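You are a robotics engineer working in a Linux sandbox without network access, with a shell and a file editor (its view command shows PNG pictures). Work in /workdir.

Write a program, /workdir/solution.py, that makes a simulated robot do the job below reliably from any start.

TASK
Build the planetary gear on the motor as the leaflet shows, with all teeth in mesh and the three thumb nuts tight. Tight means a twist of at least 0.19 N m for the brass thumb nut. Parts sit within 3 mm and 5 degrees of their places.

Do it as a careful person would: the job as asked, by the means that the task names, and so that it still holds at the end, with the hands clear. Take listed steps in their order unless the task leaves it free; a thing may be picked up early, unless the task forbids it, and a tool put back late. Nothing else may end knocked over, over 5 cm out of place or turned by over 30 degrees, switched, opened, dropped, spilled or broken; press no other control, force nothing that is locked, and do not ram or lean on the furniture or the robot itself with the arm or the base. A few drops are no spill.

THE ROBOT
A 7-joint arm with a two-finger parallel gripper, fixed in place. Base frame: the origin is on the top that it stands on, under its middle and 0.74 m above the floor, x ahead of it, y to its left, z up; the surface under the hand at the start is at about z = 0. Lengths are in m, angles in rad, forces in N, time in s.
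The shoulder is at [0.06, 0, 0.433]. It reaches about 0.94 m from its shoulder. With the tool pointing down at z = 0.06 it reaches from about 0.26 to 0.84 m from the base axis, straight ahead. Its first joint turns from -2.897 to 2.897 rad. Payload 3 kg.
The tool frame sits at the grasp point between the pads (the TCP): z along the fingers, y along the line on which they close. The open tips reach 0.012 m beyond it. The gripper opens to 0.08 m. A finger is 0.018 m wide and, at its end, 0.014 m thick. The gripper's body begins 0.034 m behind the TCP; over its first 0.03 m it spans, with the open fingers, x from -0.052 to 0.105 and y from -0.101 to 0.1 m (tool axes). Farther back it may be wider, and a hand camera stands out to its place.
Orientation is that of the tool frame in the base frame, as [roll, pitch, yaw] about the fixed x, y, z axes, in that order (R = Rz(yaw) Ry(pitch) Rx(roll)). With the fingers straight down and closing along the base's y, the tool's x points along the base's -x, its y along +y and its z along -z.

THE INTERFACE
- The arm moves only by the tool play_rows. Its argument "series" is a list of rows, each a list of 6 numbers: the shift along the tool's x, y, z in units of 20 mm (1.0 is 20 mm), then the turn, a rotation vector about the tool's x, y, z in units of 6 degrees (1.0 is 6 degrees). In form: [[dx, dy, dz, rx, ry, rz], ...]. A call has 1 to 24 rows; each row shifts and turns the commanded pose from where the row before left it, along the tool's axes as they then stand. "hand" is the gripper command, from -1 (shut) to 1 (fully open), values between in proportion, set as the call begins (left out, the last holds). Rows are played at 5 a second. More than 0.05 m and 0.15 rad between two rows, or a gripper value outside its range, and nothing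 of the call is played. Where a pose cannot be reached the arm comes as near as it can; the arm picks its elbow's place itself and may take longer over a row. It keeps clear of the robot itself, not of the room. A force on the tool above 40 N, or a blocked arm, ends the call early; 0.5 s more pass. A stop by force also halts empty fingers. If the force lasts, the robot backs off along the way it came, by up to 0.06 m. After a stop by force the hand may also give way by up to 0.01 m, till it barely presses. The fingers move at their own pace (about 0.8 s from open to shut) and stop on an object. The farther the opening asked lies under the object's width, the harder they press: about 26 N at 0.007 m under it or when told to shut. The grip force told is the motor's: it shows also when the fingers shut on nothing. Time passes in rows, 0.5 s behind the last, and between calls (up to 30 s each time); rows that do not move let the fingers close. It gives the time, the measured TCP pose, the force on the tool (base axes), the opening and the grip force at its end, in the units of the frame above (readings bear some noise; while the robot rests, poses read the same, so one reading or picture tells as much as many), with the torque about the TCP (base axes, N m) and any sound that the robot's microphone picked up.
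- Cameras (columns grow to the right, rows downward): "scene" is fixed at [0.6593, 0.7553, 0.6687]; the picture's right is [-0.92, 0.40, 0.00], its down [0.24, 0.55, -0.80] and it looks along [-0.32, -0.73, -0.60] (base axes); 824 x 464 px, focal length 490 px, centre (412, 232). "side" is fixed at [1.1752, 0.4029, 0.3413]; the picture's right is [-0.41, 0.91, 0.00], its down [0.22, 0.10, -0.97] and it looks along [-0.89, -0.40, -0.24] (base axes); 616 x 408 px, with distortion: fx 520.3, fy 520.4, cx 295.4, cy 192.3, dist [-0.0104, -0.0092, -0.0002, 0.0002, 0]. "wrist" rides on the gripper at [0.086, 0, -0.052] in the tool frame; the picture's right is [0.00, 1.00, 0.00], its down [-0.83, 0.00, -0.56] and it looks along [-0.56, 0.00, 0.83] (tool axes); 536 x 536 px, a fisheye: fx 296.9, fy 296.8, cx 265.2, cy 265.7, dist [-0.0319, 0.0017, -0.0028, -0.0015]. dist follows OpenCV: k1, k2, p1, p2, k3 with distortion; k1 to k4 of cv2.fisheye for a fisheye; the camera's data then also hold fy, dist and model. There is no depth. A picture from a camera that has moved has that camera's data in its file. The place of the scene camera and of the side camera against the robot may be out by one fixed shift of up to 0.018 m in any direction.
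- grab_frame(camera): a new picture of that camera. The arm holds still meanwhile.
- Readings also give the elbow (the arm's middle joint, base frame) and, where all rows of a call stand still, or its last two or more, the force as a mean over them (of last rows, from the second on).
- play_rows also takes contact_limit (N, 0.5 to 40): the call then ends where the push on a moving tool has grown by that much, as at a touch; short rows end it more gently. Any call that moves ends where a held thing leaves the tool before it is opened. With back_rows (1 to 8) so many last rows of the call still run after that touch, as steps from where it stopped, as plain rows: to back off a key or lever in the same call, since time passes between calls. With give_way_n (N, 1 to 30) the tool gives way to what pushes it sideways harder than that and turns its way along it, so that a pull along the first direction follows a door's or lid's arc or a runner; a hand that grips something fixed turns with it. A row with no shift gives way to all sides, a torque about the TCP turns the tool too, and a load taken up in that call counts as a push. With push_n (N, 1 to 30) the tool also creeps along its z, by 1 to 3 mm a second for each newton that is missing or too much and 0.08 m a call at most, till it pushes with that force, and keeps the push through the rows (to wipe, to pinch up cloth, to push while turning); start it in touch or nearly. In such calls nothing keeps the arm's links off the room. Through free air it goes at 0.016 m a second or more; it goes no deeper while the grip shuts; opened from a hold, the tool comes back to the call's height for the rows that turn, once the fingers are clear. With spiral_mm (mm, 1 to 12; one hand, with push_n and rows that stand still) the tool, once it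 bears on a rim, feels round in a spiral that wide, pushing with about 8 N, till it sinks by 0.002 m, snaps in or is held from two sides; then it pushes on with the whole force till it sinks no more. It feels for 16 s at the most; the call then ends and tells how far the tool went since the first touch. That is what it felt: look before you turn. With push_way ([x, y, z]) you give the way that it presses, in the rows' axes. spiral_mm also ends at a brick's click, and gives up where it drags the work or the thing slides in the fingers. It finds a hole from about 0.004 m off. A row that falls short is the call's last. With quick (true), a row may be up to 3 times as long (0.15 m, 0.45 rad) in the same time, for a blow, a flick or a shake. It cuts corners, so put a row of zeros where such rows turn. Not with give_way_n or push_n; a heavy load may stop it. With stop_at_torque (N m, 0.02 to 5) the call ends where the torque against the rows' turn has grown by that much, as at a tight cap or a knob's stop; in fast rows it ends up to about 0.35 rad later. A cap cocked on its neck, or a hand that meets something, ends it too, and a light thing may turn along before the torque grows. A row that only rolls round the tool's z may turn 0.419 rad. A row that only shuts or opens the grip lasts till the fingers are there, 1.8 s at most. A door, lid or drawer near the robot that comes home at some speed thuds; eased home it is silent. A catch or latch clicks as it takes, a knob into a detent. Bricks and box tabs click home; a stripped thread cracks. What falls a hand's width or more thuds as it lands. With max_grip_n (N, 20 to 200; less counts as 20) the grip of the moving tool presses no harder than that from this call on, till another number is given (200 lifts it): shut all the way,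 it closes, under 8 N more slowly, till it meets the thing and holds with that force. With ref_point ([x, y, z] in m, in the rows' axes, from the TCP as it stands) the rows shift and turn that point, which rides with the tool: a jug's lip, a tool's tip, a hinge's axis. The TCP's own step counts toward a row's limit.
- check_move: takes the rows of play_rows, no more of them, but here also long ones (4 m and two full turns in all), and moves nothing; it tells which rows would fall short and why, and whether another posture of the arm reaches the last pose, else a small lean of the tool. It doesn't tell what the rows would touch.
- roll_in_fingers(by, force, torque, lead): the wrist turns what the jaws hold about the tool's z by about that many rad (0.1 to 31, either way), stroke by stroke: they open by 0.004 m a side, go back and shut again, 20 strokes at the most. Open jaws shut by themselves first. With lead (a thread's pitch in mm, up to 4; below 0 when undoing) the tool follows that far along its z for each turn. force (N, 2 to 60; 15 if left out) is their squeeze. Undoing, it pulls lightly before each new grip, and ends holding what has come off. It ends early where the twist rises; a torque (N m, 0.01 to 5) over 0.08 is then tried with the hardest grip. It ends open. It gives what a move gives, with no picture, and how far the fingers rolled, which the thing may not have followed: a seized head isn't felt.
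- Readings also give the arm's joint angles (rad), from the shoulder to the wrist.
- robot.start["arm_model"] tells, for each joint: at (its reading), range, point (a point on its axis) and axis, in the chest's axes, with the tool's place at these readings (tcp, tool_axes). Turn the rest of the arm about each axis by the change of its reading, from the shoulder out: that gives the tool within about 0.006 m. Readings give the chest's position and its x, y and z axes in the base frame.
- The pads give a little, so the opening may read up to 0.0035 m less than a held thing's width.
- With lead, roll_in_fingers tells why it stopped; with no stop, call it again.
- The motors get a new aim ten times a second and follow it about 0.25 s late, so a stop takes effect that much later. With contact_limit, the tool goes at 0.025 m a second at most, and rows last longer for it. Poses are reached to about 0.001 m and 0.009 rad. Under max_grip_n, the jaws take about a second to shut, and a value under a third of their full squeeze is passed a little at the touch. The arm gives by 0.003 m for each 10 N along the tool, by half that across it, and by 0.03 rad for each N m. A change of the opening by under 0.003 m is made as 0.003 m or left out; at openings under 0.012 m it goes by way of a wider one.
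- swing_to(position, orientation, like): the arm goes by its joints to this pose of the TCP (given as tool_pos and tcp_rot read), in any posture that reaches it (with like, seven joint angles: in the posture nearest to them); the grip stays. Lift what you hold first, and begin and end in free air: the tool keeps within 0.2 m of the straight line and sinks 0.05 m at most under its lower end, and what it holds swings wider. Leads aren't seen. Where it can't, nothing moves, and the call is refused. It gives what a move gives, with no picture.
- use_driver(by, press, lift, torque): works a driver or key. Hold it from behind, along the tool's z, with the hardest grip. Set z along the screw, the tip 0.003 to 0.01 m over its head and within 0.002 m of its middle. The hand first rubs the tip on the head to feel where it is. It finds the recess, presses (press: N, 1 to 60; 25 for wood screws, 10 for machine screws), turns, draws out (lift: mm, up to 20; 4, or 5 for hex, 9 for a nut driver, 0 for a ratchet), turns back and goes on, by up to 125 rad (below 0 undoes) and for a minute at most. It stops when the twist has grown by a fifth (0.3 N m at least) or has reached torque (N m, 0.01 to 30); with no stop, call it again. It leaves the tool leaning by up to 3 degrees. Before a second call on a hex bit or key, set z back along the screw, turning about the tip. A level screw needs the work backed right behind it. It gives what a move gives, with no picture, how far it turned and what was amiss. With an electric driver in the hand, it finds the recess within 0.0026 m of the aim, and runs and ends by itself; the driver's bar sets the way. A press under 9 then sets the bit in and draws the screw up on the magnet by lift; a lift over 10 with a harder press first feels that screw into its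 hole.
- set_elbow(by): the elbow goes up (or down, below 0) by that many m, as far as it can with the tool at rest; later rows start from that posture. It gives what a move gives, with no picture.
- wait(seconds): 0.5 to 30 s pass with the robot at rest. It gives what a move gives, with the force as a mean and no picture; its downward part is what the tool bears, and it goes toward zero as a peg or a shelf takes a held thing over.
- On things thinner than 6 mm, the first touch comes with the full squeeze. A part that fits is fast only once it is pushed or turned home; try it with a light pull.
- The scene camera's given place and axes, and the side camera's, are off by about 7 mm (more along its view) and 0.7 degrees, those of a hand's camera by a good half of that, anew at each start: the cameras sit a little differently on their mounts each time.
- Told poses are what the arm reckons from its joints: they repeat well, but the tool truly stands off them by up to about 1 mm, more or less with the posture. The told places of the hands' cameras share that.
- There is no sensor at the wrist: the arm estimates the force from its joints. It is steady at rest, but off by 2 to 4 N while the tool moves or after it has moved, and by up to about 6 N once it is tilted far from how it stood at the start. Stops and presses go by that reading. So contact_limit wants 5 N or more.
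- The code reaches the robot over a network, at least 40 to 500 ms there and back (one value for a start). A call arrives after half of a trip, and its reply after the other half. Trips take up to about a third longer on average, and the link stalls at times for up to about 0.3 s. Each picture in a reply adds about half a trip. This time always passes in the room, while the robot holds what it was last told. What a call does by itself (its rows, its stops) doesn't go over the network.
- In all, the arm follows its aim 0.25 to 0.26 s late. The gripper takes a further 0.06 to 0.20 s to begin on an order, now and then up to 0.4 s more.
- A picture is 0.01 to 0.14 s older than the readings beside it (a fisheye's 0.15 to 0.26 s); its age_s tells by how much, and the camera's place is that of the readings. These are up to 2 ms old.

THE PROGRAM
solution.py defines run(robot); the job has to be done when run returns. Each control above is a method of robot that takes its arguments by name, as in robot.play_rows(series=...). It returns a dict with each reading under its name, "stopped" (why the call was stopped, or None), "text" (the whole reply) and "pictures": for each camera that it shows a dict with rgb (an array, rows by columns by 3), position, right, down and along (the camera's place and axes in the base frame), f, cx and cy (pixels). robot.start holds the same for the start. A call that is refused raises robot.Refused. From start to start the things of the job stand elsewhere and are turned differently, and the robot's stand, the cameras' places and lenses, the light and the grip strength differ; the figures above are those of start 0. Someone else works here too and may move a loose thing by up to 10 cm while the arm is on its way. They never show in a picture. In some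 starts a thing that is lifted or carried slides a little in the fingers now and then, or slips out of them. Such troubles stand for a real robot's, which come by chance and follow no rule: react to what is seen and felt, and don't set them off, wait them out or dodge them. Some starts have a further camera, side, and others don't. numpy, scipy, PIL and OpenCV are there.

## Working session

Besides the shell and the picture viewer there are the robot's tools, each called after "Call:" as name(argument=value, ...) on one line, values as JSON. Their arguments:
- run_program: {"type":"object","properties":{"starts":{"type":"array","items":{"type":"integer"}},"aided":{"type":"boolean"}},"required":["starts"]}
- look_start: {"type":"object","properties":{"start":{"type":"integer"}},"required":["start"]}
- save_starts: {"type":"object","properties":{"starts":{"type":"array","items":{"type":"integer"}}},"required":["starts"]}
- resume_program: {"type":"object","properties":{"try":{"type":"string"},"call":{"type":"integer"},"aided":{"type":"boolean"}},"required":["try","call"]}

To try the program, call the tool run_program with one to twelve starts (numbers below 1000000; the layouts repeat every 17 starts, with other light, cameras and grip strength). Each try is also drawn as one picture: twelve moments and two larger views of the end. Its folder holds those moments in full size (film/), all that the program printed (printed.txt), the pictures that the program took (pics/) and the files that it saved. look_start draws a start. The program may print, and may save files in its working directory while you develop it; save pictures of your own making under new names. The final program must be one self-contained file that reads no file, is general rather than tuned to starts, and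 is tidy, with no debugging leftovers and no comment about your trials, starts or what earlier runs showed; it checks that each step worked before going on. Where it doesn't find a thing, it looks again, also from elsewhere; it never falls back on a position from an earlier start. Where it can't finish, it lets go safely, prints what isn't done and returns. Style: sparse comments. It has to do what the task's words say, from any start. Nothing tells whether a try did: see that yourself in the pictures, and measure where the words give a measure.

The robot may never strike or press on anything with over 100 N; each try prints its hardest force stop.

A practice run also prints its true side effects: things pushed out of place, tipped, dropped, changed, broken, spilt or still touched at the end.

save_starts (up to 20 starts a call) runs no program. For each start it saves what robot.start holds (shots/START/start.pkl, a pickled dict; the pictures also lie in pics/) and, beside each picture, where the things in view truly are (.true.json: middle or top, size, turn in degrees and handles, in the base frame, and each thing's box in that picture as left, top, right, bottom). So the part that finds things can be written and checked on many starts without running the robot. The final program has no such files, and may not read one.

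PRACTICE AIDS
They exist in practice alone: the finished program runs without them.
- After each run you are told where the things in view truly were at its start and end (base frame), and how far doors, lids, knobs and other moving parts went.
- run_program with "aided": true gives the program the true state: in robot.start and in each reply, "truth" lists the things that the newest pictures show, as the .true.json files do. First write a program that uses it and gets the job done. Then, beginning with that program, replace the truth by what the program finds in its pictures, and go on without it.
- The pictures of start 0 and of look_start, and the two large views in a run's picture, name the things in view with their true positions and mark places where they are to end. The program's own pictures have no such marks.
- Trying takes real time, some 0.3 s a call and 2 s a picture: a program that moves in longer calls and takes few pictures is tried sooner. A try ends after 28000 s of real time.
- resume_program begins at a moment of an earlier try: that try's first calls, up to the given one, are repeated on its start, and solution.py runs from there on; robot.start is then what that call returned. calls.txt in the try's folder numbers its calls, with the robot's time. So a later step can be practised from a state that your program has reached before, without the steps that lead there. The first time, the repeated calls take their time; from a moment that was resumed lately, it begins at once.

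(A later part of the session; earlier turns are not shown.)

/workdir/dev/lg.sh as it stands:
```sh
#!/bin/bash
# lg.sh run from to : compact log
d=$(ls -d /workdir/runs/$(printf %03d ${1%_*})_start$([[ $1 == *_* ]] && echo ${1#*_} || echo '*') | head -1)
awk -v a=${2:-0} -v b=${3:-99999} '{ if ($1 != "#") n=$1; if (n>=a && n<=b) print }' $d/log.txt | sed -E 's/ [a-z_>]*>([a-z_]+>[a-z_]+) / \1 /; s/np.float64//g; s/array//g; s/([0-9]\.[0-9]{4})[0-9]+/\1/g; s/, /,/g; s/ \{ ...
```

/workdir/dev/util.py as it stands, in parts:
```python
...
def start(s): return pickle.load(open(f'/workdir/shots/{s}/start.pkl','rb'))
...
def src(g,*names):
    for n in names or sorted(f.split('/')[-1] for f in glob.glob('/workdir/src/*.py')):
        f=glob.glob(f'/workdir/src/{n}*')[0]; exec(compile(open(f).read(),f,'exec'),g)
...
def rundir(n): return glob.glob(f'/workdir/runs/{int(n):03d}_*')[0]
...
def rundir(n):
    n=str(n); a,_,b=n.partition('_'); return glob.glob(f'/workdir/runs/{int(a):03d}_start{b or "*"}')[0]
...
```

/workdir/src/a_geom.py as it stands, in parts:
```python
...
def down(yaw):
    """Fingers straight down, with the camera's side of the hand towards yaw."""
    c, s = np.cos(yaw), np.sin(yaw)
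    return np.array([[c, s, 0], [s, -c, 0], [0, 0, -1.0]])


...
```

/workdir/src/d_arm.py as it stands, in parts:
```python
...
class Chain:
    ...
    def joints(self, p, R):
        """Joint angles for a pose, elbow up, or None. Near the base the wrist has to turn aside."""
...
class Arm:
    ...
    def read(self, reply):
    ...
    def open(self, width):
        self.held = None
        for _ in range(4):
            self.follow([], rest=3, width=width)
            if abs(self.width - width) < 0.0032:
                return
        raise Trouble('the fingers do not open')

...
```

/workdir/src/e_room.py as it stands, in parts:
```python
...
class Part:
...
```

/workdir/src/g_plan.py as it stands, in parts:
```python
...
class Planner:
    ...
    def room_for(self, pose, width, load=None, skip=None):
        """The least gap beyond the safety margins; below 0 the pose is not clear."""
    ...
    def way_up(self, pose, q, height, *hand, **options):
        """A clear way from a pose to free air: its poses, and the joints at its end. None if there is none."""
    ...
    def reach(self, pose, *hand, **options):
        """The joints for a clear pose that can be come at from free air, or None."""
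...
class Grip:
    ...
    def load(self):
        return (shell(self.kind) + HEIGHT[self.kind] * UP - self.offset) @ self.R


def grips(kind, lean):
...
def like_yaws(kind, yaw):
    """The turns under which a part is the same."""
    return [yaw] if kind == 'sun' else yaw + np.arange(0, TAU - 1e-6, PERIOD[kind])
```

Call:
run_program(starts=[0,1,2,3,6,12,14,16], aided=true)

```text
start 0: the program ran to its end; ended at 231 s after 111 calls; force stops 0; side effects: none; picture: runs/018_start0/film.png
truly, at the start (base frame, m): sun gear middle [0.316, -0.211, 0.009], turned 52.0 degrees; ring gear middle [0.435, 0.219, 0.009], turned 69.0 degrees; retainer middle [0.554, 0.32, 0.005], turned 36.0 degrees; brass bush middle [0.462, -0.101, 0.01], turned 77.0 degrees; planet gear middle [0.504, 0.095, 0.009], turned -175.0 degrees; brass bush middle [0.346, -0.138, 0.01], turned 117.0 degrees; planet gear middle [0.023, -0.267, 0.009], turned 117.0 degrees; brass bush middle [0.235, -0.106, 0.01], turned -149.0 degrees; planet gear middle [0.17, 0.067, 0.009], turned -121.0 degrees; brass thumb nut middle [0.403, -0.137, 0.007], turned -133.0 degrees; brass thumb nut middle [0.197, -0.169, 0.007], turned -7.0 degrees; brass thumb nut middle [0.234, -0.307, 0.007], turned -136.0 degrees; leaflet middle [0.637, -0.213, 0.133], turned -131.0 degrees
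truly, at the end (base frame, m): sun gear middle [0.316, -0.211, 0.009], turned 52.0 degrees; ring gear middle [0.435, 0.219, 0.009], turned 69.0 degrees; retainer middle [0.554, 0.32, 0.005], turned 36.0 degrees; brass bush middle [0.428, -0.003, 0.082], turned -88.0 degrees; planet gear middle [0.504, 0.095, 0.009], turned -175.0 degrees; brass bush middle [0.415, 0.047, 0.082], turned -107.0 degrees; planet gear middle [0.023, -0.267, 0.009], turned 117.0 degrees; brass bush middle [0.592, 0.054, 0.01], turned -180.0 degrees; planet gear middle [0.17, 0.067, 0.009], turned -121.0 degrees; brass thumb nut middle [0.403, -0.137, 0.007], turned -133.0 degrees; brass thumb nut middle [0.197, -0.169, 0.007], turned -7.0 degrees; brass thumb nut middle [0.234, -0.307, 0.007], turned -136.0 degrees; leaflet middle [0.637, -0.213, 0.133], turned -131.0 degrees
EXC ValueError('operands could not be broadcast together with shapes (6,) (3,) ')

start 1: the program ran to its end; ended at 471 s after 268 calls; force stops 0; side effects: none; picture: runs/018_start1/film.png
truly, at the start (base frame, m): sun gear middle [0.748, 0.392, 0.009], turned 7.0 degrees; ring gear middle [0.31, 0.089, 0.009], turned -25.0 degrees; retainer middle [0.249, -0.084, 0.005], turned -167.0 degrees; brass bush middle [0.582, 0.241, 0.01], turned 60.0 degrees; planet gear middle [0.412, 0.634, 0.009], turned 154.0 degrees; brass bush middle [0.185, 0.239, 0.01], turned 71.0 degrees; planet gear middle [0.547, 0.311, 0.009], turned 75.0 degrees; brass bush middle [0.199, 0.364, 0.01], turned -77.0 degrees; planet gear middle [0.499, 0.548, 0.009], turned -56.0 degrees; brass thumb nut middle [0.483, 0.409, 0.007], turned -17.0 degrees; brass thumb nut middle [0.42, 0.527, 0.007], turned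 -12.0 degrees; brass thumb nut middle [0.446, 0.349, 0.007], turned 133.0 degrees
truly, at the end (base frame, m): sun gear middle [0.371, 0.265, 0.081], turned 44.0 degrees; ring gear middle [0.352, 0.055, 0.009], turned -44.0 degrees; retainer middle [0.249, -0.084, 0.005], turned -167.0 degrees; brass bush middle [0.4, 0.273, 0.082], turned 48.0 degrees; planet gear middle [0.399, 0.273, 0.081], turned 120.0 degrees; brass bush middle [0.35, 0.286, 0.082], turned -153.0 degrees; planet gear middle [0.35, 0.286, 0.081], turned 150.0 degrees; brass bush middle [0.363, 0.236, 0.082], turned -137.0 degrees; planet gear middle [0.363, 0.235, 0.081], turned -29.0 degrees; brass thumb nut middle [0.483, 0.409, 0.007], turned -17.0 degrees; brass thumb nut middle [0.42, 0.527, 0.007], turned -12.0 degrees; brass thumb nut middle [0.446, 0.349, 0.007], turned 133.0 degrees
EXC ValueError('operands could not be broadcast together with shapes (6,) (3,) ')

start 2: the program ran to its end; ended at 248 s after 113 calls; force stops 0; side effects: none; picture: runs/018_start2/film.png
truly, at the start (base frame, m): sun gear middle [0.358, 0.71, 0.009], turned -129.0 degrees; ring gear middle [0.191, 0.268, 0.009], turned 133.0 degrees; retainer middle [0.264, 0.008, 0.005], turned 138.0 degrees; brass bush middle [0.518, 0.292, 0.01], turned 24.0 degrees; planet gear middle [0.518, 0.396, 0.009], turned 139.0 degrees; brass bush middle [0.418, 0.706, 0.01], turned -52.0 degrees; planet gear middle [0.54, 0.504, 0.009], turned -76.0 degrees; brass bush middle [0.359, 0.579, 0.01], turned 11.0 degrees; planet gear middle [0.262, 0.505, 0.009], turned -42.0 degrees; brass thumb nut middle [0.704, 0.319, 0.007], turned 134.0 degrees; brass thumb nut middle [0.444, 0.587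, 0.007], turned 127.0 degrees; brass thumb nut middle [0.636, 0.569, 0.007], turned 45.0 degrees
truly, at the end (base frame, m): sun gear middle [0.358, 0.71, 0.009], turned -129.0 degrees; ring gear middle [0.191, 0.268, 0.009], turned 133.0 degrees; retainer middle [0.264, 0.008, 0.005], turned 138.0 degrees; brass bush middle [0.35, 0.357, 0.082], turned 36.0 degrees; planet gear middle [0.518, 0.396, 0.009], turned 139.0 degrees; brass bush middle [0.362, 0.654, 0.01], turned -57.0 degrees; planet gear middle [0.54, 0.504, 0.009], turned -76.0 degrees; brass bush middle [0.363, 0.307, 0.082], turned -35.0 degrees; planet gear middle [0.262, 0.505, 0.009], turned -42.0 degrees; brass thumb nut middle [0.704, 0.319, 0.007], turned 134.0 degrees; brass thumb nut middle [0.444, 0.587, 0.007], turned 127.0 degrees; brass thumb nut middle [0.636, 0.569, 0.007], turned 45.0 degrees; sticky notes middle [0.509, 0.976, 0.005], turned 38.0 degrees; leaflet middle [0.109, 0.553, 0.133], turned 48.0 degrees
EXC ValueError('operands could not be broadcast together with shapes (6,) (3,) ')

start 3: the program ran to its end; ended at 828 s after 430 calls; force stops 0; side effects: none; picture: runs/018_start3/film.png
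truly, at the start (base frame, m): sun gear middle [0.256, 0.565, 0.009], turned 99.0 degrees; ring gear middle [0.095, 0.267, 0.009], turned 41.0 degrees; retainer middle [0.217, 0.097, 0.005], turned -168.0 degrees; brass bush middle [0.378, 0.701, 0.01], turned -178.0 degrees; planet gear middle [0.259, 0.781, 0.009], turned -148.0 degrees; brass bush middle [0.468, 0.559, 0.01], turned -22.0 degrees; planet gear middle [0.432, 0.72, 0.009], turned -160.0 degrees; brass bush middle [0.318, 0.365, 0.01], turned -115.0 degrees; planet gear middle [0.551, 0.637, 0.009], turned 88.0 degrees; brass thumb nut middle [0.352, 0.653, 0.007], turned 56.0 degrees; brass thumb nut middle [0.553, 0.416, 0.007], turned 160.0 degrees; brass thumb nut middle [0.46, 0.493, 0.007], turned -36.0 degrees; leaflet middle [-0.083, 0.561, 0.133], turned 49.0 degrees
truly, at the end (base frame, m): sun gear middle [0.23, 0.407, 0.081], turned 44.0 degrees; ring gear middle [0.095, 0.267, 0.009], turned 41.0 degrees; retainer middle [0.217, 0.097, 0.005], turned -168.0 degrees; brass bush middle [0.258, 0.414, 0.082], turned 1.0 degrees; planet gear middle [0.221, 0.377, 0.081], turned 61.0 degrees; brass bush middle [0.222, 0.377, 0.082], turned 169.0 degrees; planet gear middle [0.209, 0.428, 0.081], turned -59.0 degrees; brass bush middle [0.209, 0.427, 0.082], turned -26.0 degrees; planet gear middle [0.258, 0.414, 0.081], turned 60.0 degrees; brass thumb nut middle [0.352, 0.653, 0.007], turned 56.0 degrees; brass thumb nut middle [0.553, 0.416, 0.007], turned 160.0 degrees; brass thumb nut middle [0.46, 0.493, 0.007], turned -36.0 degrees; leaflet middle [-0.083, 0.561, 0.133], turned 49.0 degrees
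EXC Trouble('no ring can be taken')

start 6: the program ran to its end; ended at 99 s after 52 calls; force stops 0; side effects: none; picture: runs/018_start6/film.png
truly, at the start (base frame, m): sun gear middle [0.468, 0.353, 0.009], turned 66.0 degrees; ring gear middle [0.243, 0.139, 0.009], turned 41.0 degrees; retainer middle [0.286, -0.057, 0.005], turned -36.0 degrees; brass bush middle [0.48, 0.585, 0.01], turned 93.0 degrees; planet gear middle [0.758, 0.349, 0.009], turned 41.0 degrees; brass bush middle [0.419, 0.095, 0.01], turned 2.0 degrees; planet gear middle [0.485, 0.209, 0.009], turned -96.0 degrees; brass bush middle [0.369, 0.436, 0.01], turned -161.0 degrees; planet gear middle [0.552, 0.299, 0.009], turned -170.0 degrees; brass thumb nut middle [0.177, 0.213, 0.007], turned -56.0 degrees; brass thumb nut middle [0.465, 0.444, 0.007], turned 130.0 degrees; brass thumb nut middle [0.556, 0.507, 0.007], turned -179.0 degrees; leaflet middle [0.177, 0.452, 0.133], turned 52.0 degrees
truly, at the end (base frame, m): sun gear middle [0.468, 0.353, 0.009], turned 66.0 degrees; ring gear middle [0.243, 0.139, 0.009], turned 41.0 degrees; retainer middle [0.286, -0.057, 0.005], turned -36.0 degrees; brass bush middle [0.48, 0.585, 0.01], turned 93.0 degrees; planet gear middle [0.758, 0.349, 0.009], turned 41.0 degrees; brass bush middle [0.419, 0.095, 0.01], turned 2.0 degrees; planet gear middle [0.485, 0.209, 0.009], turned -96.0 degrees; brass bush middle [0.368, 0.436, 0.01], turned -152.0 degrees; planet gear middle [0.552, 0.299, 0.009], turned -170.0 degrees; brass thumb nut middle [0.177, 0.213, 0.007], turned -56.0 degrees; brass thumb nut middle [0.465, 0.444, 0.007], turned 130.0 degrees; brass thumb nut middle [0.556, 0.507, 0.007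], turned -179.0 degrees; leaflet middle [0.177, 0.452, 0.133], turned 52.0 degrees
EXC ValueError('operands could not be broadcast together with shapes (6,) (3,) ')

start 12: the program ran to its end; ended at 517 s after 312 calls; force stops 0; side effects: none; picture: runs/018_start12/film.png
truly, at the start (base frame, m): sun gear middle [0.157, 0.572, 0.009], turned -158.0 degrees; ring gear middle [0.389, 0.44, 0.009], turned -69.0 degrees; retainer middle [0.307, 0.214, 0.005], turned 162.0 degrees; brass bush middle [0.217, 0.594, 0.01], turned 38.0 degrees; planet gear middle [0.34, 0.747, 0.009], turned 169.0 degrees; brass bush middle [0.054, 0.483, 0.01], turned 142.0 degrees; planet gear middle [0.027, 0.576, 0.009], turned -12.0 degrees; brass bush middle [0.083, 0.598, 0.01], turned 148.0 degrees; planet gear middle [0.083, 0.775, 0.009], turned 43.0 degrees; brass thumb nut middle [0.366, 0.566, 0.007], turned 76.0 degrees; brass thumb nut middle [0.189, 0.705, 0.007], turned 109.0 degrees; brass thumb nut middle [0.175, 0.758, 0.007], turned 11.0 degrees
truly, at the end (base frame, m): sun gear middle [0.175, 0.45, 0.081], turned 91.0 degrees; ring gear middle [0.176, 0.451, 0.081], turned 30.0 degrees; retainer middle [0.284, 0.293, 0.005], turned 139.0 degrees; brass bush middle [0.19, 0.424, 0.082], turned 127.0 degrees; planet gear middle [0.19, 0.476, 0.081], turned -167.0 degrees; brass bush middle [0.145, 0.45, 0.082], turned -15.0 degrees; planet gear middle [0.145, 0.45, 0.081], turned -18.0 degrees; brass bush middle [0.19, 0.476, 0.082], turned -127.0 degrees; planet gear middle [0.19, 0.424, 0.081], turned -14.0 degrees; brass thumb nut middle [0.366, 0.566, 0.007], turned 76.0 degrees; brass thumb nut middle [0.189, 0.705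, 0.007], turned 109.0 degrees; brass thumb nut middle [0.175, 0.758, 0.007], turned 11.0 degrees; leaflet middle [-0.14, 0.442, 0.133], turned 87.0 degrees
EXC ValueError('operands could not be broadcast together with shapes (6,) (3,) ')

start 14: the program ran to its end; ended at 146 s after 80 calls; force stops 0; side effects: none; picture: runs/018_start14/film.png
truly, at the start (base frame, m): sun gear middle [0.593, 0.005, 0.009], turned -73.0 degrees; ring gear middle [0.18, -0.314, 0.009], turned -56.0 degrees; retainer middle [0.284, -0.154, 0.005], turned 84.0 degrees; brass bush middle [0.549, -0.262, 0.01], turned -122.0 degrees; planet gear middle [0.595, -0.1, 0.009], turned 142.0 degrees; brass bush middle [0.668, -0.196, 0.01], turned -80.0 degrees; planet gear middle [0.354, -0.294, 0.009], turned -41.0 degrees; brass bush middle [0.706, -0.007, 0.01], turned 18.0 degrees; planet gear middle [0.688, -0.06, 0.009], turned 126.0 degrees; brass thumb nut middle [0.62, -0.243, 0.007], turned -174.0 degrees; brass thumb nut middle [0.429, -0.004, 0.007], turned 12.0 degrees; brass thumb nut middle [0.872, -0.149, 0.007], turned -147.0 degrees
truly, at the end (base frame, m): sun gear middle [0.593, 0.005, 0.009], turned -73.0 degrees; ring gear middle [0.18, -0.314, 0.009], turned -56.0 degrees; retainer middle [0.284, -0.154, 0.005], turned 84.0 degrees; brass bush middle [0.45, -0.145, 0.082], turned -166.0 degrees; planet gear middle [0.595, -0.1, 0.009], turned 142.0 degrees; brass bush middle [0.668, -0.196, 0.01], turned -86.0 degrees; planet gear middle [0.354, -0.294, 0.009], turned -41.0 degrees; brass bush middle [0.706, -0.007, 0.01], turned 18.0 degrees; planet gear middle [0.688, -0.06, 0.009], turned 126.0 degrees; brass thumb nut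 middle [0.62, -0.243, 0.007], turned -174.0 degrees; brass thumb nut middle [0.429, -0.004, 0.007], turned 12.0 degrees; brass thumb nut middle [0.872, -0.149, 0.007], turned -147.0 degrees; leaflet middle [0.472, 0.151, 0.133], turned -2.0 degrees
EXC ValueError('operands could not be broadcast together with shapes (6,) (3,) ')

start 16: the program ran to its end; ended at 160 s after 80 calls; force stops 0; side effects: none; picture: runs/018_start16/film.png
truly, at the start (base frame, m): sun gear middle [0.859, 0.259, 0.009], turned -122.0 degrees; ring gear middle [0.221, 0.202, 0.009], turned 154.0 degrees; retainer middle [0.061, 0.369, 0.005], turned -3.0 degrees; brass bush middle [0.724, 0.18, 0.01], turned -93.0 degrees; planet gear middle [0.436, 0.031, 0.009], turned -31.0 degrees; brass bush middle [0.732, 0.407, 0.01], turned 138.0 degrees; planet gear middle [0.452, 0.102, 0.009], turned 110.0 degrees; brass bush middle [0.57, 0.413, 0.01], turned -22.0 degrees; planet gear middle [0.564, 0.251, 0.009], turned -34.0 degrees; brass thumb nut middle [0.816, 0.076, 0.007], turned 176.0 degrees; brass thumb nut middle [0.34, 0.398, 0.007], turned 38.0 degrees; brass thumb nut middle [0.79, 0.175, 0.007], turned 4.0 degrees; leaflet middle [0.307, 0.602, 0.133], turned -4.0 degrees
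truly, at the end (base frame, m): sun gear middle [0.859, 0.259, 0.009], turned -122.0 degrees; ring gear middle [0.221, 0.202, 0.009], turned 154.0 degrees; retainer middle [0.061, 0.369, 0.005], turned -3.0 degrees; brass bush middle [0.656, 0.224, 0.01], turned -49.0 degrees; planet gear middle [0.436, 0.031, 0.009], turned -31.0 degrees; brass bush middle [0.732, 0.407, 0.01], turned 138.0 degrees; planet gear middle [0.452, 0.102, 0.009], turned 110.0 degrees; brass bush middle [0.4, 0.305, 0.082], turned 9.0 degrees; planet gear middle [0.564, 0.251, 0.009], turned -34.0 degrees; brass thumb nut middle [0.816, 0.076, 0.007], turned 176.0 degrees; brass thumb nut middle [0.34, 0.398, 0.007], turned 38.0 degrees; brass thumb nut middle [0.79, 0.175, 0.007], turned 4.0 degrees
EXC ValueError('operands could not be broadcast together with shapes (6,) (3,) ')
```

```bash
cd /workdir; for s in 0 1 2 6 12 14 16; do echo == $s; d=runs/018_start$s; n=$(grep -n 'slipped' $d/log.txt | head -1 | cut -d: -f1); sed -n "$((n-5)),$((n))p" $d/log.txt | sed -E 's/ [a-z_>]*>([a-z_]+>[a-z_]+) / \1 /; s/ r\[.*w([0-9.]+) g/ w\1 g/; s/; the commanded.*one//; s/ \{\}//; s/, /,/g' | cut -c1-150; done
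```

```text
== 0
   # gripped [ 0.2343 -0.1062  0.019   0.5236  0.     -0.    ] 0.6551724137931034 0.0112
107 t215.0 play_ fetch>take n4 p[235.1,-105.4,45.5] w0.0112 g26.0  
108 t218.5 play_ set_down>travel n6 p[300.1,-143.4,170.6] w0.0112 g25.7  
109 t224.2 play_ set_down>travel n24 p[458.6,-33.2,156.5] w0.0112 g26.0  
110 t229.3 play_ set_down>travel n24 p[555.2,134.5,164.1] w0.0 g20.8 stopped in row 23: the held thing left the tool {'heard': 'thud'}
   # slipped [ 0.5545  0.1341  0.1628  0.1715 -0.0608 -0.0104]
== 1
264 t465.6 play_ close_on>shut n3 {'max_grip_n': 42,'hand': -1.0} p[322.5,41.8,16.3] w0.0124 g26.2  
265 PIC mount>fetch>take>close_on>look
   # gripped [ 0.3103  0.089   0.018   4.9671  0.     -0.    ] 0.7960954446854663 0.0124
266 t467.5 play_ fetch>take n4 p[322.4,41.4,45.2] w0.0124 g26.4  
267 t469.6 play_ mount>travel n9 p[382.7,50.5,146.2] w0.0 g19.9 stopped in row 6: the held thing left the tool 
   # slipped [ 0.3705  0.0978  0.1479 -1.3172 -0.0004 -0.0002]
== 2
109 t240.8 play_ close_on>shut n3 {'max_grip_n': 42,'hand': -1.0} p[416.9,705.1,20.4] w0.0111 g41.3  
110 PIC mount>fetch>take>close_on>look
   # gripped [ 0.4185  0.7069  0.019   3.927  -0.      0.    ] 0.65 0.0111
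111 t243.3 play_ fetch>take n4 p[417.0,705.3,45.5] w0.0109 g41.0  
112 t246.2 play_ set_down>travel n6 p[416.8,705.1,170.2] w0.0 g31.7 stopped in row 6: the held thing left the tool {'heard': 'thud'}
   # slipped [ 0.4184  0.7069  0.1688 -2.3562  0.0012 -0.0008]
== 6
48 t94.9 play_ fetch>take n9 {'contact_limit': 8} p[368.7,436.8,20.1] w0.0239 g0.1  
49 t96.3 play_ close_on>shut n3 {'max_grip_n': 42,'hand': -1.0} p[368.7,436.8,20.1] w0.0111 g27.4  
50 PIC mount>fetch>take>close_on>look
   # gripped [ 0.3683  0.4368  0.019   5.4978 -0.     -0.    ] 0.6724137931034483 0.0111
51 t97.6 play_ fetch>take n4 p[367.9,436.3,44.3] w0.0 g21.1 stopped in row 4: the held thing left the tool 
   # slipped [ 0.3675  0.4363  0.0432 -0.7842 -0.0013  0.0029]
== 12
308 PIC mount>fetch>take>close_on>look
   # gripped [ 0.3102  0.2235  0.01    4.3938 -0.      0.    ] 0.75 0.0215
309 t511.6 play_ fetch>take n5 p[303.4,203.8,45.6] w0.0215 g28.8  
310 t513.7 play_ mount>travel n6 p[303.4,204.1,170.3] w0.0215 g28.7  
311 t515.4 play_ mount>travel n14 p[270.1,316.1,171.5] w0.0 g22.6 stopped in row 6: the held thing left the tool {'heard': 'thud'}
   # slipped [ 0.2854  0.3297  0.1667 -2.4163  0.0009  0.0015]
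== 14
76 t141.2 play_ close_on>shut n3 {'max_grip_n': 42,'hand': -1.0} p[667.0,-195.8,20.1] w0.0107 g35.2  
77 PIC mount>fetch>take>close_on>look
   # gripped [ 0.6669 -0.1962  0.019   2.8798 -0.     -0.    ] 0.5789473684210527 0.0107
78 t142.8 play_ fetch>take n4 p[667.8,-196.1,44.7] w0.0107 g35.2  
79 t144.8 play_ mount>travel n6 p[667.7,-195.4,169.5] w0.0 g27.1 stopped in row 6: the held thing left the tool {'heard': 'thud'}
   # slipped [ 0.6676 -0.1958  0.1684  2.8799 -0.0006 -0.0011]
== 16
76 PIC mount>fetch>take>close_on>look
   # gripped [ 0.7239  0.1787  0.019   3.4034  0.     -0.    ] 0.7241379310344828 0.0108
77 t153.5 play_ fetch>take n4 p[724.3,179.7,45.2] w0.0108 g38.8  
78 t155.7 play_ mount>travel n6 p[724.4,179.3,169.8] w0.0108 g38.9  
79 t158.0 play_ mount>travel n24 p[638.0,232.3,171.1] w0.0 g29.7 stopped in row 8: the held thing left the tool {'heard': 'thud'}
   # slipped [ 0.6385  0.2316  0.1705 -1.9148 -0.005  -0.0075]
```

```bash
cd /workdir; for s in 1 3 12; do echo == $s; W=150 dev/lg.sh 18_$s | grep '#' | grep -E '=====|twist|phase|placed|flat|in hand|True' | sed 's/   # //' | tr '\n' '|' | sed 's/  */ /g; s/=====/\n/g' | cut -c1-420; done; W=150 dev/lg.sh 18_3 | grep '#' | awk '/===== ring/,0' | head -12
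```

```text
== 1

 bush 0|in hand [ 0.002 -0.1956 -0. -0. -0. -0. ] 0.7413|placed bush [ 0.2543 -0.1493] 0.8048|
 bush 1|in hand [-0.0227 -0.2858 -0. -0. -0. 0. ] 0.6779|placed bush [-0.435 -0.1702] 0.6585|
 bush 2|in hand [ 0.062 -0.1457 -0. 0. 0. -0. ] 0.6379|sink 108.1 True|sink 108.1 True|twist None|placed bush [-0.019 -0.5543] 0.6219|
 sun 0|flat 96.8926 0.2042|flat 96.4646 0.1671|in hand [-0.014 -0.0525 0. 0.9621 -0. 0. ] 0.9154|placed sun [-0.1402 -0.2476] 0.9761|phase [-0.1428]|
 planet 0|in hand [ 0.0295 -0.0122 0. 1.3833 0. 0. ] 0.9473|sink 90.8 True|sink 90.4 True|placed planet [0.361 0.1398] 0.9471|phase [-0.0727]|
 planet 1|in hand [ 0.0312 -0.026 0. -2.6021 0. 0. ] 0.9109|sink 90.8 True|sink 90.4 True|placed planet [-0.5961 -0.4033] 0.9207|phase [-0.0727 0.8611]|
 planet 2|in hand [-0.0291 -0.0056 0. -0.4034 0. 0. ] 0.9068|placed planet [-0.8685 -0.2892] 0.8452|phase [-0.0727 0.8611 0.3048]|
 ring 0|
== 3

 bush 0|in hand [-0.1683 0.2257 -0. 0. -0. -0. ] 0.7931|placed bush [ 0.4375 -0.6625] 0.6341|
 bush 1|in hand [ 0.4808 -0.0595 -0. -0. 0. -0. ] 0.7241|placed bush [ 0.1829 -0.3607] 0.7073|
 bush 2|in hand [-0.3769 0.0149 -0. 0. 0. 0. ] 0.6034|placed bush [0.5664 0.0657] 0.5975|
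 sun 0|flat 189.3427 0.1762|in hand [ 0.0584 -0.0038 -0. -0.6692 0. -0. ] 0.87|placed sun [-0.1481 -0.2058] 0.9904|phase [-0.4333]|
 planet 0|in hand [ 0.002 0.0018 0. -1.9234 0. 0. ] 0.9311|placed planet [ 0.276 -0.2565] 0.9358|phase [0.8493]|
 planet 1|in hand [-0.0323 0.0451 0. -3.7154 -0. 0. ] 0.8861|sink 91.3 True|sink 91.2 True|twist None|placed planet [-0.585 -1.3098] 0.9094|phase [0.8493 0.7084]|
 planet 2|in hand [-0.0295 -0.0164 0. -0.2136 0. 0. ] 0.9357|sink 90.5 True|placed planet [0.3278 0.1958] 0.8075|phase [0.8493 0.7084 0.4418]|
 ring 0|
== 12

 bush 0|in hand [ 0.0491 0.0296 -0. -0. -0. -0. ] 0.6833|sink 106.9 True|placed bush [ 0.6057 -0.6202] 0.6707|
 bush 1|in hand [-0.0033 0.0984 -0.1625 0. 1.1637 1.6169] 0.6493|placed bush [-0.2417 -0.2527] 0.6707|
 bush 2|in hand [-0.4559 0.0782 -0. 0. -0. 0. ] 0.7241|placed bush [ 0.3409 -0.0431] 0.6829|
 sun 0|flat 291.9498 0.2161|in hand [ -0.0073 0.0391 -4.3227 -1.3982 0.1329 -13.8311] 0.9497|placed sun [-0.0785 -0.4043] 1.0|phase [0.0261]|
 planet 0|in hand [ 0.0638 -0.0083 0. -0.0032 0. 0. ] 0.9109|sink 90.5 True|sink 90.5 True|twist None|placed planet [-1.0555 -1.2106] 0.9245|phase [-0.1838]|
 planet 1|in hand [ 0.0575 -0.1266 -0. 2.5137 -0. -0. ] 0.8495|placed planet [-0.1332 -0.5148] 0.9207|phase [-0.1838 -0.1224]|
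 planet 2|in hand [-0.0003 0.006 0. 0.5 -0. 0. ] 0.9227|sink 91.0 True|placed planet [-0.7245 0.8531] 0.8150|phase [-0.1838 -0.1224 0.7732]|
 ring 0|in hand [ 0.1018 -0.0276 -0. -1.8389 -0. 0. ] 0.9314|placed ring [0.4397 0.4657] 0.8955|
 retainer 0|
   # ===== ring 0
   # inspect ring [0.0935 0.2657] [ 0.095   0.2672  0.018   0.0194 -0.      0.    ] 0.8748
   # inspect ring [0.095  0.2672] [ 0.0949  0.2672  0.018   0.0195 -0.      0.    ] 0.8794
   # inspect ring [0.0949 0.2672] [ 0.095   0.2674  0.018   0.0194 -0.      0.    ] 0.8794
   # inspect ring [0.095  0.2674] [ 0.0948  0.2671  0.018   0.0194 -0.      0.    ] 0.8888
   # inspect ring [0.0948 0.2671] [ 0.0949  0.2671  0.018   0.0192 -0.      0.    ] 0.8763
   # inspect ring [0.0949 0.2671] [ 0.095   0.2669  0.018   0.02   -0.      0.    ] 0.8826
   # inspect ring [0.095  0.2669] [ 0.0948  0.2668  0.018   0.0192 -0.      0.    ] 0.8810
   # inspect ring [0.0948 0.2668] [ 0.0948  0.2672  0.018   0.0194 -0.      0.    ] 0.8779
   # inspect ring [0.0948 0.2672] [ 0.0949  0.267   0.018   0.0197 -0.      0.    ] 0.8826
   # inspect ring [0.0949 0.267 ] [ 0.0948  0.2671  0.018   0.0192 -0.      0.    ] 0.8920
   # inspect ring [0.0948 0.2671] [ 0.0946  0.2669  0.018   0.0198 -0.      0.    ] 0.8779
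```

```bash
cd /workdir; grep -hE '# (high|close)' runs/018_*/log.txt | sed -E 's/([0-9]\.[0-9]{3})[0-9]+/\1/g; s/  */ /g' | cut -c1-170; cd dev; cat >> util.py <<'E'
def room_of(g,n):
    import re
    L=open(rundir(n)+'/log.txt').read().split('\n'); num=lambda l:[float(x) for x in re.findall(r'-?\d+\.\d*(?:e-?\d+)?',l)]
    h=num([l for l in L if l.startswith('   # high')][0]); c=num([l for l in L if l.startswith('   # close')][0])
    room=g['Room'](np.array(c[:3]),h[3],np.array(h[6:9]),h[9]); ch=g['Chain'](pickle.load(open(rundir(n)+'/start.pkl','rb')))
    return room,g['Planner'](ch,room),np.radians(c[4:7])
E
python3 - <<'E'
from util import *
src(globals()); dbg=lambda *a:0
room,pl,pins=room_of(globals(),'18_3'); part=Part('ring',(0.095,0.2672),0.0194); room.parts=[part,Part('retainer',(0.217,0.097))]
for lean in (0,-.15,.15):
  for g in grips('ring',lean):
    for y in like_yaws('ring',part.yaw):
        pose=g.pose(part.p,y); w=0.026; gap=pl.room_for(pose,w,skip=part)
        if gap>=0:
            q=pl.reach(pose,w,skip=part); print(lean,round(np.degrees(y)),round(gap,4),q is not None, q is not None and pl.way_up(pose,q,0.17,0.014,g.load(),skip=part) is not None, round(pl.room_for(pose,w,g.load(),skip=part),4),end=' | ')
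E
```

```text
 # high [0.406 0.017 0. ] 0.783 0.708 leaflet 0.775 [ 0.559 -0.147 0. ] 5.550
 # close 7 [0.406 0.017 0. ] 45.085 [314.971 74.971 194.971] [ 0.000 -0.003 -0.001 0.001 0.001 -0.002] 0.748
 # high [0.371 0.266 0. ] 0.785 0.604 leaflet 0.481 [0.181 0.397 0. ] 2.382
 # close 7 [0.371 0.265 0. ] 45.002 [135.019 255.019 15.019] [ 0.005 0.000 0.007 -0.002 0.005 0.002] 0.750
 # high [0.174 0.451 0. ] 1.567 0.696 leaflet 0.670 [-0.038 0.446 0. ] 3.089
 # close 7 [0.175 0.450 0. ] 90.065 [179.755 299.755 59.755] [ 0.003 -0.000 0.004 -0.002 0.006 0.000] 0.702
 # high [ 0.449 -0.174 0. ] -0.008 0.684 leaflet 0.567 [0.465 0.048 0. ] 1.518
 # close 7 [ 0.449 -0.174 0. ] -0.029 [ 89.905 209.905 329.905] [-0.005 0.001 0.002 0.003 0.011 -0.002] 0.763
 # high [0.400 0.275 0. ] -0.002 0.561 leaflet 0.567 [0.297 0.499 0. ] 1.492
 # close 7 [0.400 0.275 0. ] -0.088 [ 89.939 209.939 329.939] [ 0.000 0.003 0.005 -0.003 -0.000 -0.003] 0.671
 # high [0.371 0.335 0. ] 0.790 0.635 leaflet 0.340 [0.187 0.490 0. ] 2.408
 # close 7 [0.371 0.335 0. ] 44.981 [134.911 254.911 14.911] [0.002 0.003 0.002 0.004 0.003 0.010] 0.747
 # high [0.229 0.406 0. ] 0.791 0.684 leaflet 0.563 [-0.004 0.496 0. ] 2.434
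 # close 7 [0.229 0.406 0. ] 44.909 [134.821 254.821 14.821] [-0.001 0.002 -0.004 0.005 -0.004 0.005] 0.730
 # high [0.371 0.266 0. ] 0.794 0.643 leaflet 0.643 [0.260 0.391 0. ] 2.487
 # close 7 [0.371 0.265 0. ] 45.072 [134.878 254.878 14.878] [ 0.000 0.000 -0.001 -0.004 -0.000 0.008] 0.754
0 1 0.0008 True True 0.0008 | 0 11 0.0072 True True 0.0072 | 0 11 0.0011 True True 0.0011 | 0 151 0.0011 True True 0.0011 | 0 161 0.0063 True True 0.0063 | 0 171 0.0057 True True 0.0057 | -0.15 1 0.0089 True True 0.0089 | -0.15 11 0.0019 True True 0.0019 | -0.15 131 0.0014 True True 0.0014 | -0.15 141 0.0061 True True 0.0061 | -0.15 151 0.0122 True True 0.0122 | -0.15 161 0.0195 True True 0.0195 | -0.15 171 0.0136 True True 0.0136 | -0.15 181 0.007 True True 0.007 | 0.15 131 0.0014 True True 0.0014 | 
```

```bash
cd /workdir; W=190 dev/lg.sh 18_3 | awk '/===== ring/,0' | sed -n 2,22p
```

```text
311 t546.3 play_ view>travel n2 p[258.6,414.8,170.0] r[3.14,0.002,-2.877] F[-0.5,-0.2,-0.3] w0.0406 g0.0  
312 t548.2 swing travel>swing n0 p[98.8,308.1,170.5] r[-3.138,0.002,-1.691] F[-0.2,1.1,-0.5] w0.0406 g0.0  
313 t549.6 play_ view>travel n4 p[99.0,308.8,117.5] r[-3.138,0.0,-1.695] F[-0.34,0.3,-0.09] w0.0406 g0.0  
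314 PIC mount>fetch>inspect>views>view>look
   # inspect ring [0.0935 0.2657] [ 0.095   0.2672  0.018   0.0194 -0.      0.    ] 0.8748
315 t552.2 play_ take>open n3 {'hand': -0.3525} p[99.0,308.7,117.5] r[-3.138,0.0,-1.695] F[-0.6,-0.17,0.14] w0.0256 g0.1  
316 t553.8 play_ take>travel n3 p[99.0,307.8,169.7] r[-3.138,0.0,-1.695] F[0.1,0.9,0.4] w0.0256 g0.0  
317 swing_to travel>swing REFUSED it found no way there; nothing moved
318 t556.1 play_ take>travel n7 p[98.6,308.1,330.3] r[-3.138,0.001,-1.696] F[1.5,0.9,-1.6] w0.0256 g0.1  
319 t562.3 swing travel>swing n0 p[143.4,276.8,329.9] r[-3.14,-0.004,1.763] F[-0.2,1.1,-0.6] w0.0256 g0.1  
320 t565.7 play_ take>travel n12 p[143.4,276.6,168.0] r[-3.14,0.002,1.761] F[0.3,0.1,0.1] w0.0256 g0.0  {'out of reach,approached as far as the arm can': 'row 6 (row 6: joint 4 at its end (1
321 t568.4 play_ view>travel n6 p[143.5,276.1,292.4] r[3.14,0.0,1.761] F[-0.3,1.0,0.2] w0.0256 g0.1  
322 t573.4 swing travel>swing n0 p[100.5,309.4,169.9] r[-3.138,-0.003,-1.698] F[-1.2,0.4,0.0] w0.0256 g0.0  
323 t574.8 play_ view>travel n4 p[100.7,310.2,117.5] r[3.14,0.002,-1.698] F[0.11,1.09,0.4] w0.0256 g0.1  
324 PIC mount>fetch>inspect>views>view>look
   # inspect ring [0.095  0.2672] [ 0.0949  0.2672  0.018   0.0195 -0.      0.    ] 0.8794
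325 t577.6 play_ take>open n3 {'hand': -0.3525} p[100.6,310.2,117.5] r[3.14,0.002,-1.698] F[-0.19,0.81,0.77] w0.0256 g0.0  
326 t578.9 play_ take>travel n3 p[100.4,309.3,170.0] r[3.14,0.002,-1.698] F[1.5,0.3,0.0] w0.0256 g0.1  
327 swing_to travel>swing REFUSED it found no way there; nothing moved
328 t581.3 play_ take>travel n7 p[100.4,309.7,330.4] r[3.14,0.004,-1.698] F[0.0,-0.7,-0.5] w0.0256 g0.0  
329 t587.1 swing travel>swing n0 p[143.2,277.0,329.6] r[-3.138,0.001,1.761] F[-0.3,0.8,-0.3] w0.0256 g0.0  
```

```bash
cd /workdir/dev; python3 - <<'E'
from util import *
src(globals()); dbg=lambda *a:0
room,pl,pins=room_of(globals(),'18_3'); ch=pl.chain
for p,y in (((.1434,.2768,.045),1.763-np.pi),((.1434,.2768,.045),1.763),((.099,.308,.1175),-1.695),((.3034,.2038,.045),4.39),((.406,.016,.09),0),((.406,.016,.09),3),((.3,0,.02),3),((.28,0,.02),3),((.32,0,.02),3),((.32,0,.17),3),((.34,0,.17),3),((.30,0,.17),3)):
    print(p,round(y,2),ch.joints(np.array(p),down(y)))
E
cat ../runs/018_start3/log.txt | grep -E '^320 ' | grep -o "{'out.*"
```

```text
(0.1434, 0.2768, 0.045) -1.38 [ 1.2784  0.6238 -0.      2.859   0.     -0.3411 -0.4846]
(0.1434, 0.2768, 0.045) 1.76 [ 1.3718  0.6293 -0.1375  2.8527 -0.2403 -0.3452 -3.4177]
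(0.099, 0.308, 0.1175) -1.7 [ 1.4453  0.2837 -0.0001  2.9302  0.0002 -0.0722 -0.0016]
(0.3034, 0.2038, 0.045) 4.39 [ 0.6971  0.6127 -0.      2.7917  0.     -0.2627 -0.5514]
(0.406, 0.016, 0.09) 0 [ 0.0459  0.4284 -0.      2.7926  0.     -0.0793 -3.0959]
(0.406, 0.016, 0.09) 3 [ 0.046   0.4284 -0.      2.7926  0.0001 -0.0792  0.1875]
(0.3, 0, 0.02) 3 None
(0.28, 0, 0.02) 3 None
(0.32, 0, 0.02) 3 [-0.0003  0.7605  0.      2.8656 -0.     -0.4844  0.1412]
(0.32, 0, 0.17) 3 [-1.9134  0.406   1.4862  3.0057 -1.3432  0.4158  1.0296]
(0.34, 0, 0.17) 3 [ 1.7488  0.1776 -1.4523  2.9996  0.9756  0.2133 -0.5251]
(0.3, 0, 0.17) 3 None
{'out of reach, approached as far as the arm can': 'row 6 (row 6: joint 4 at its end (1 is at the shoulder); short by 0.009 m and 0.0 rad)'}
```

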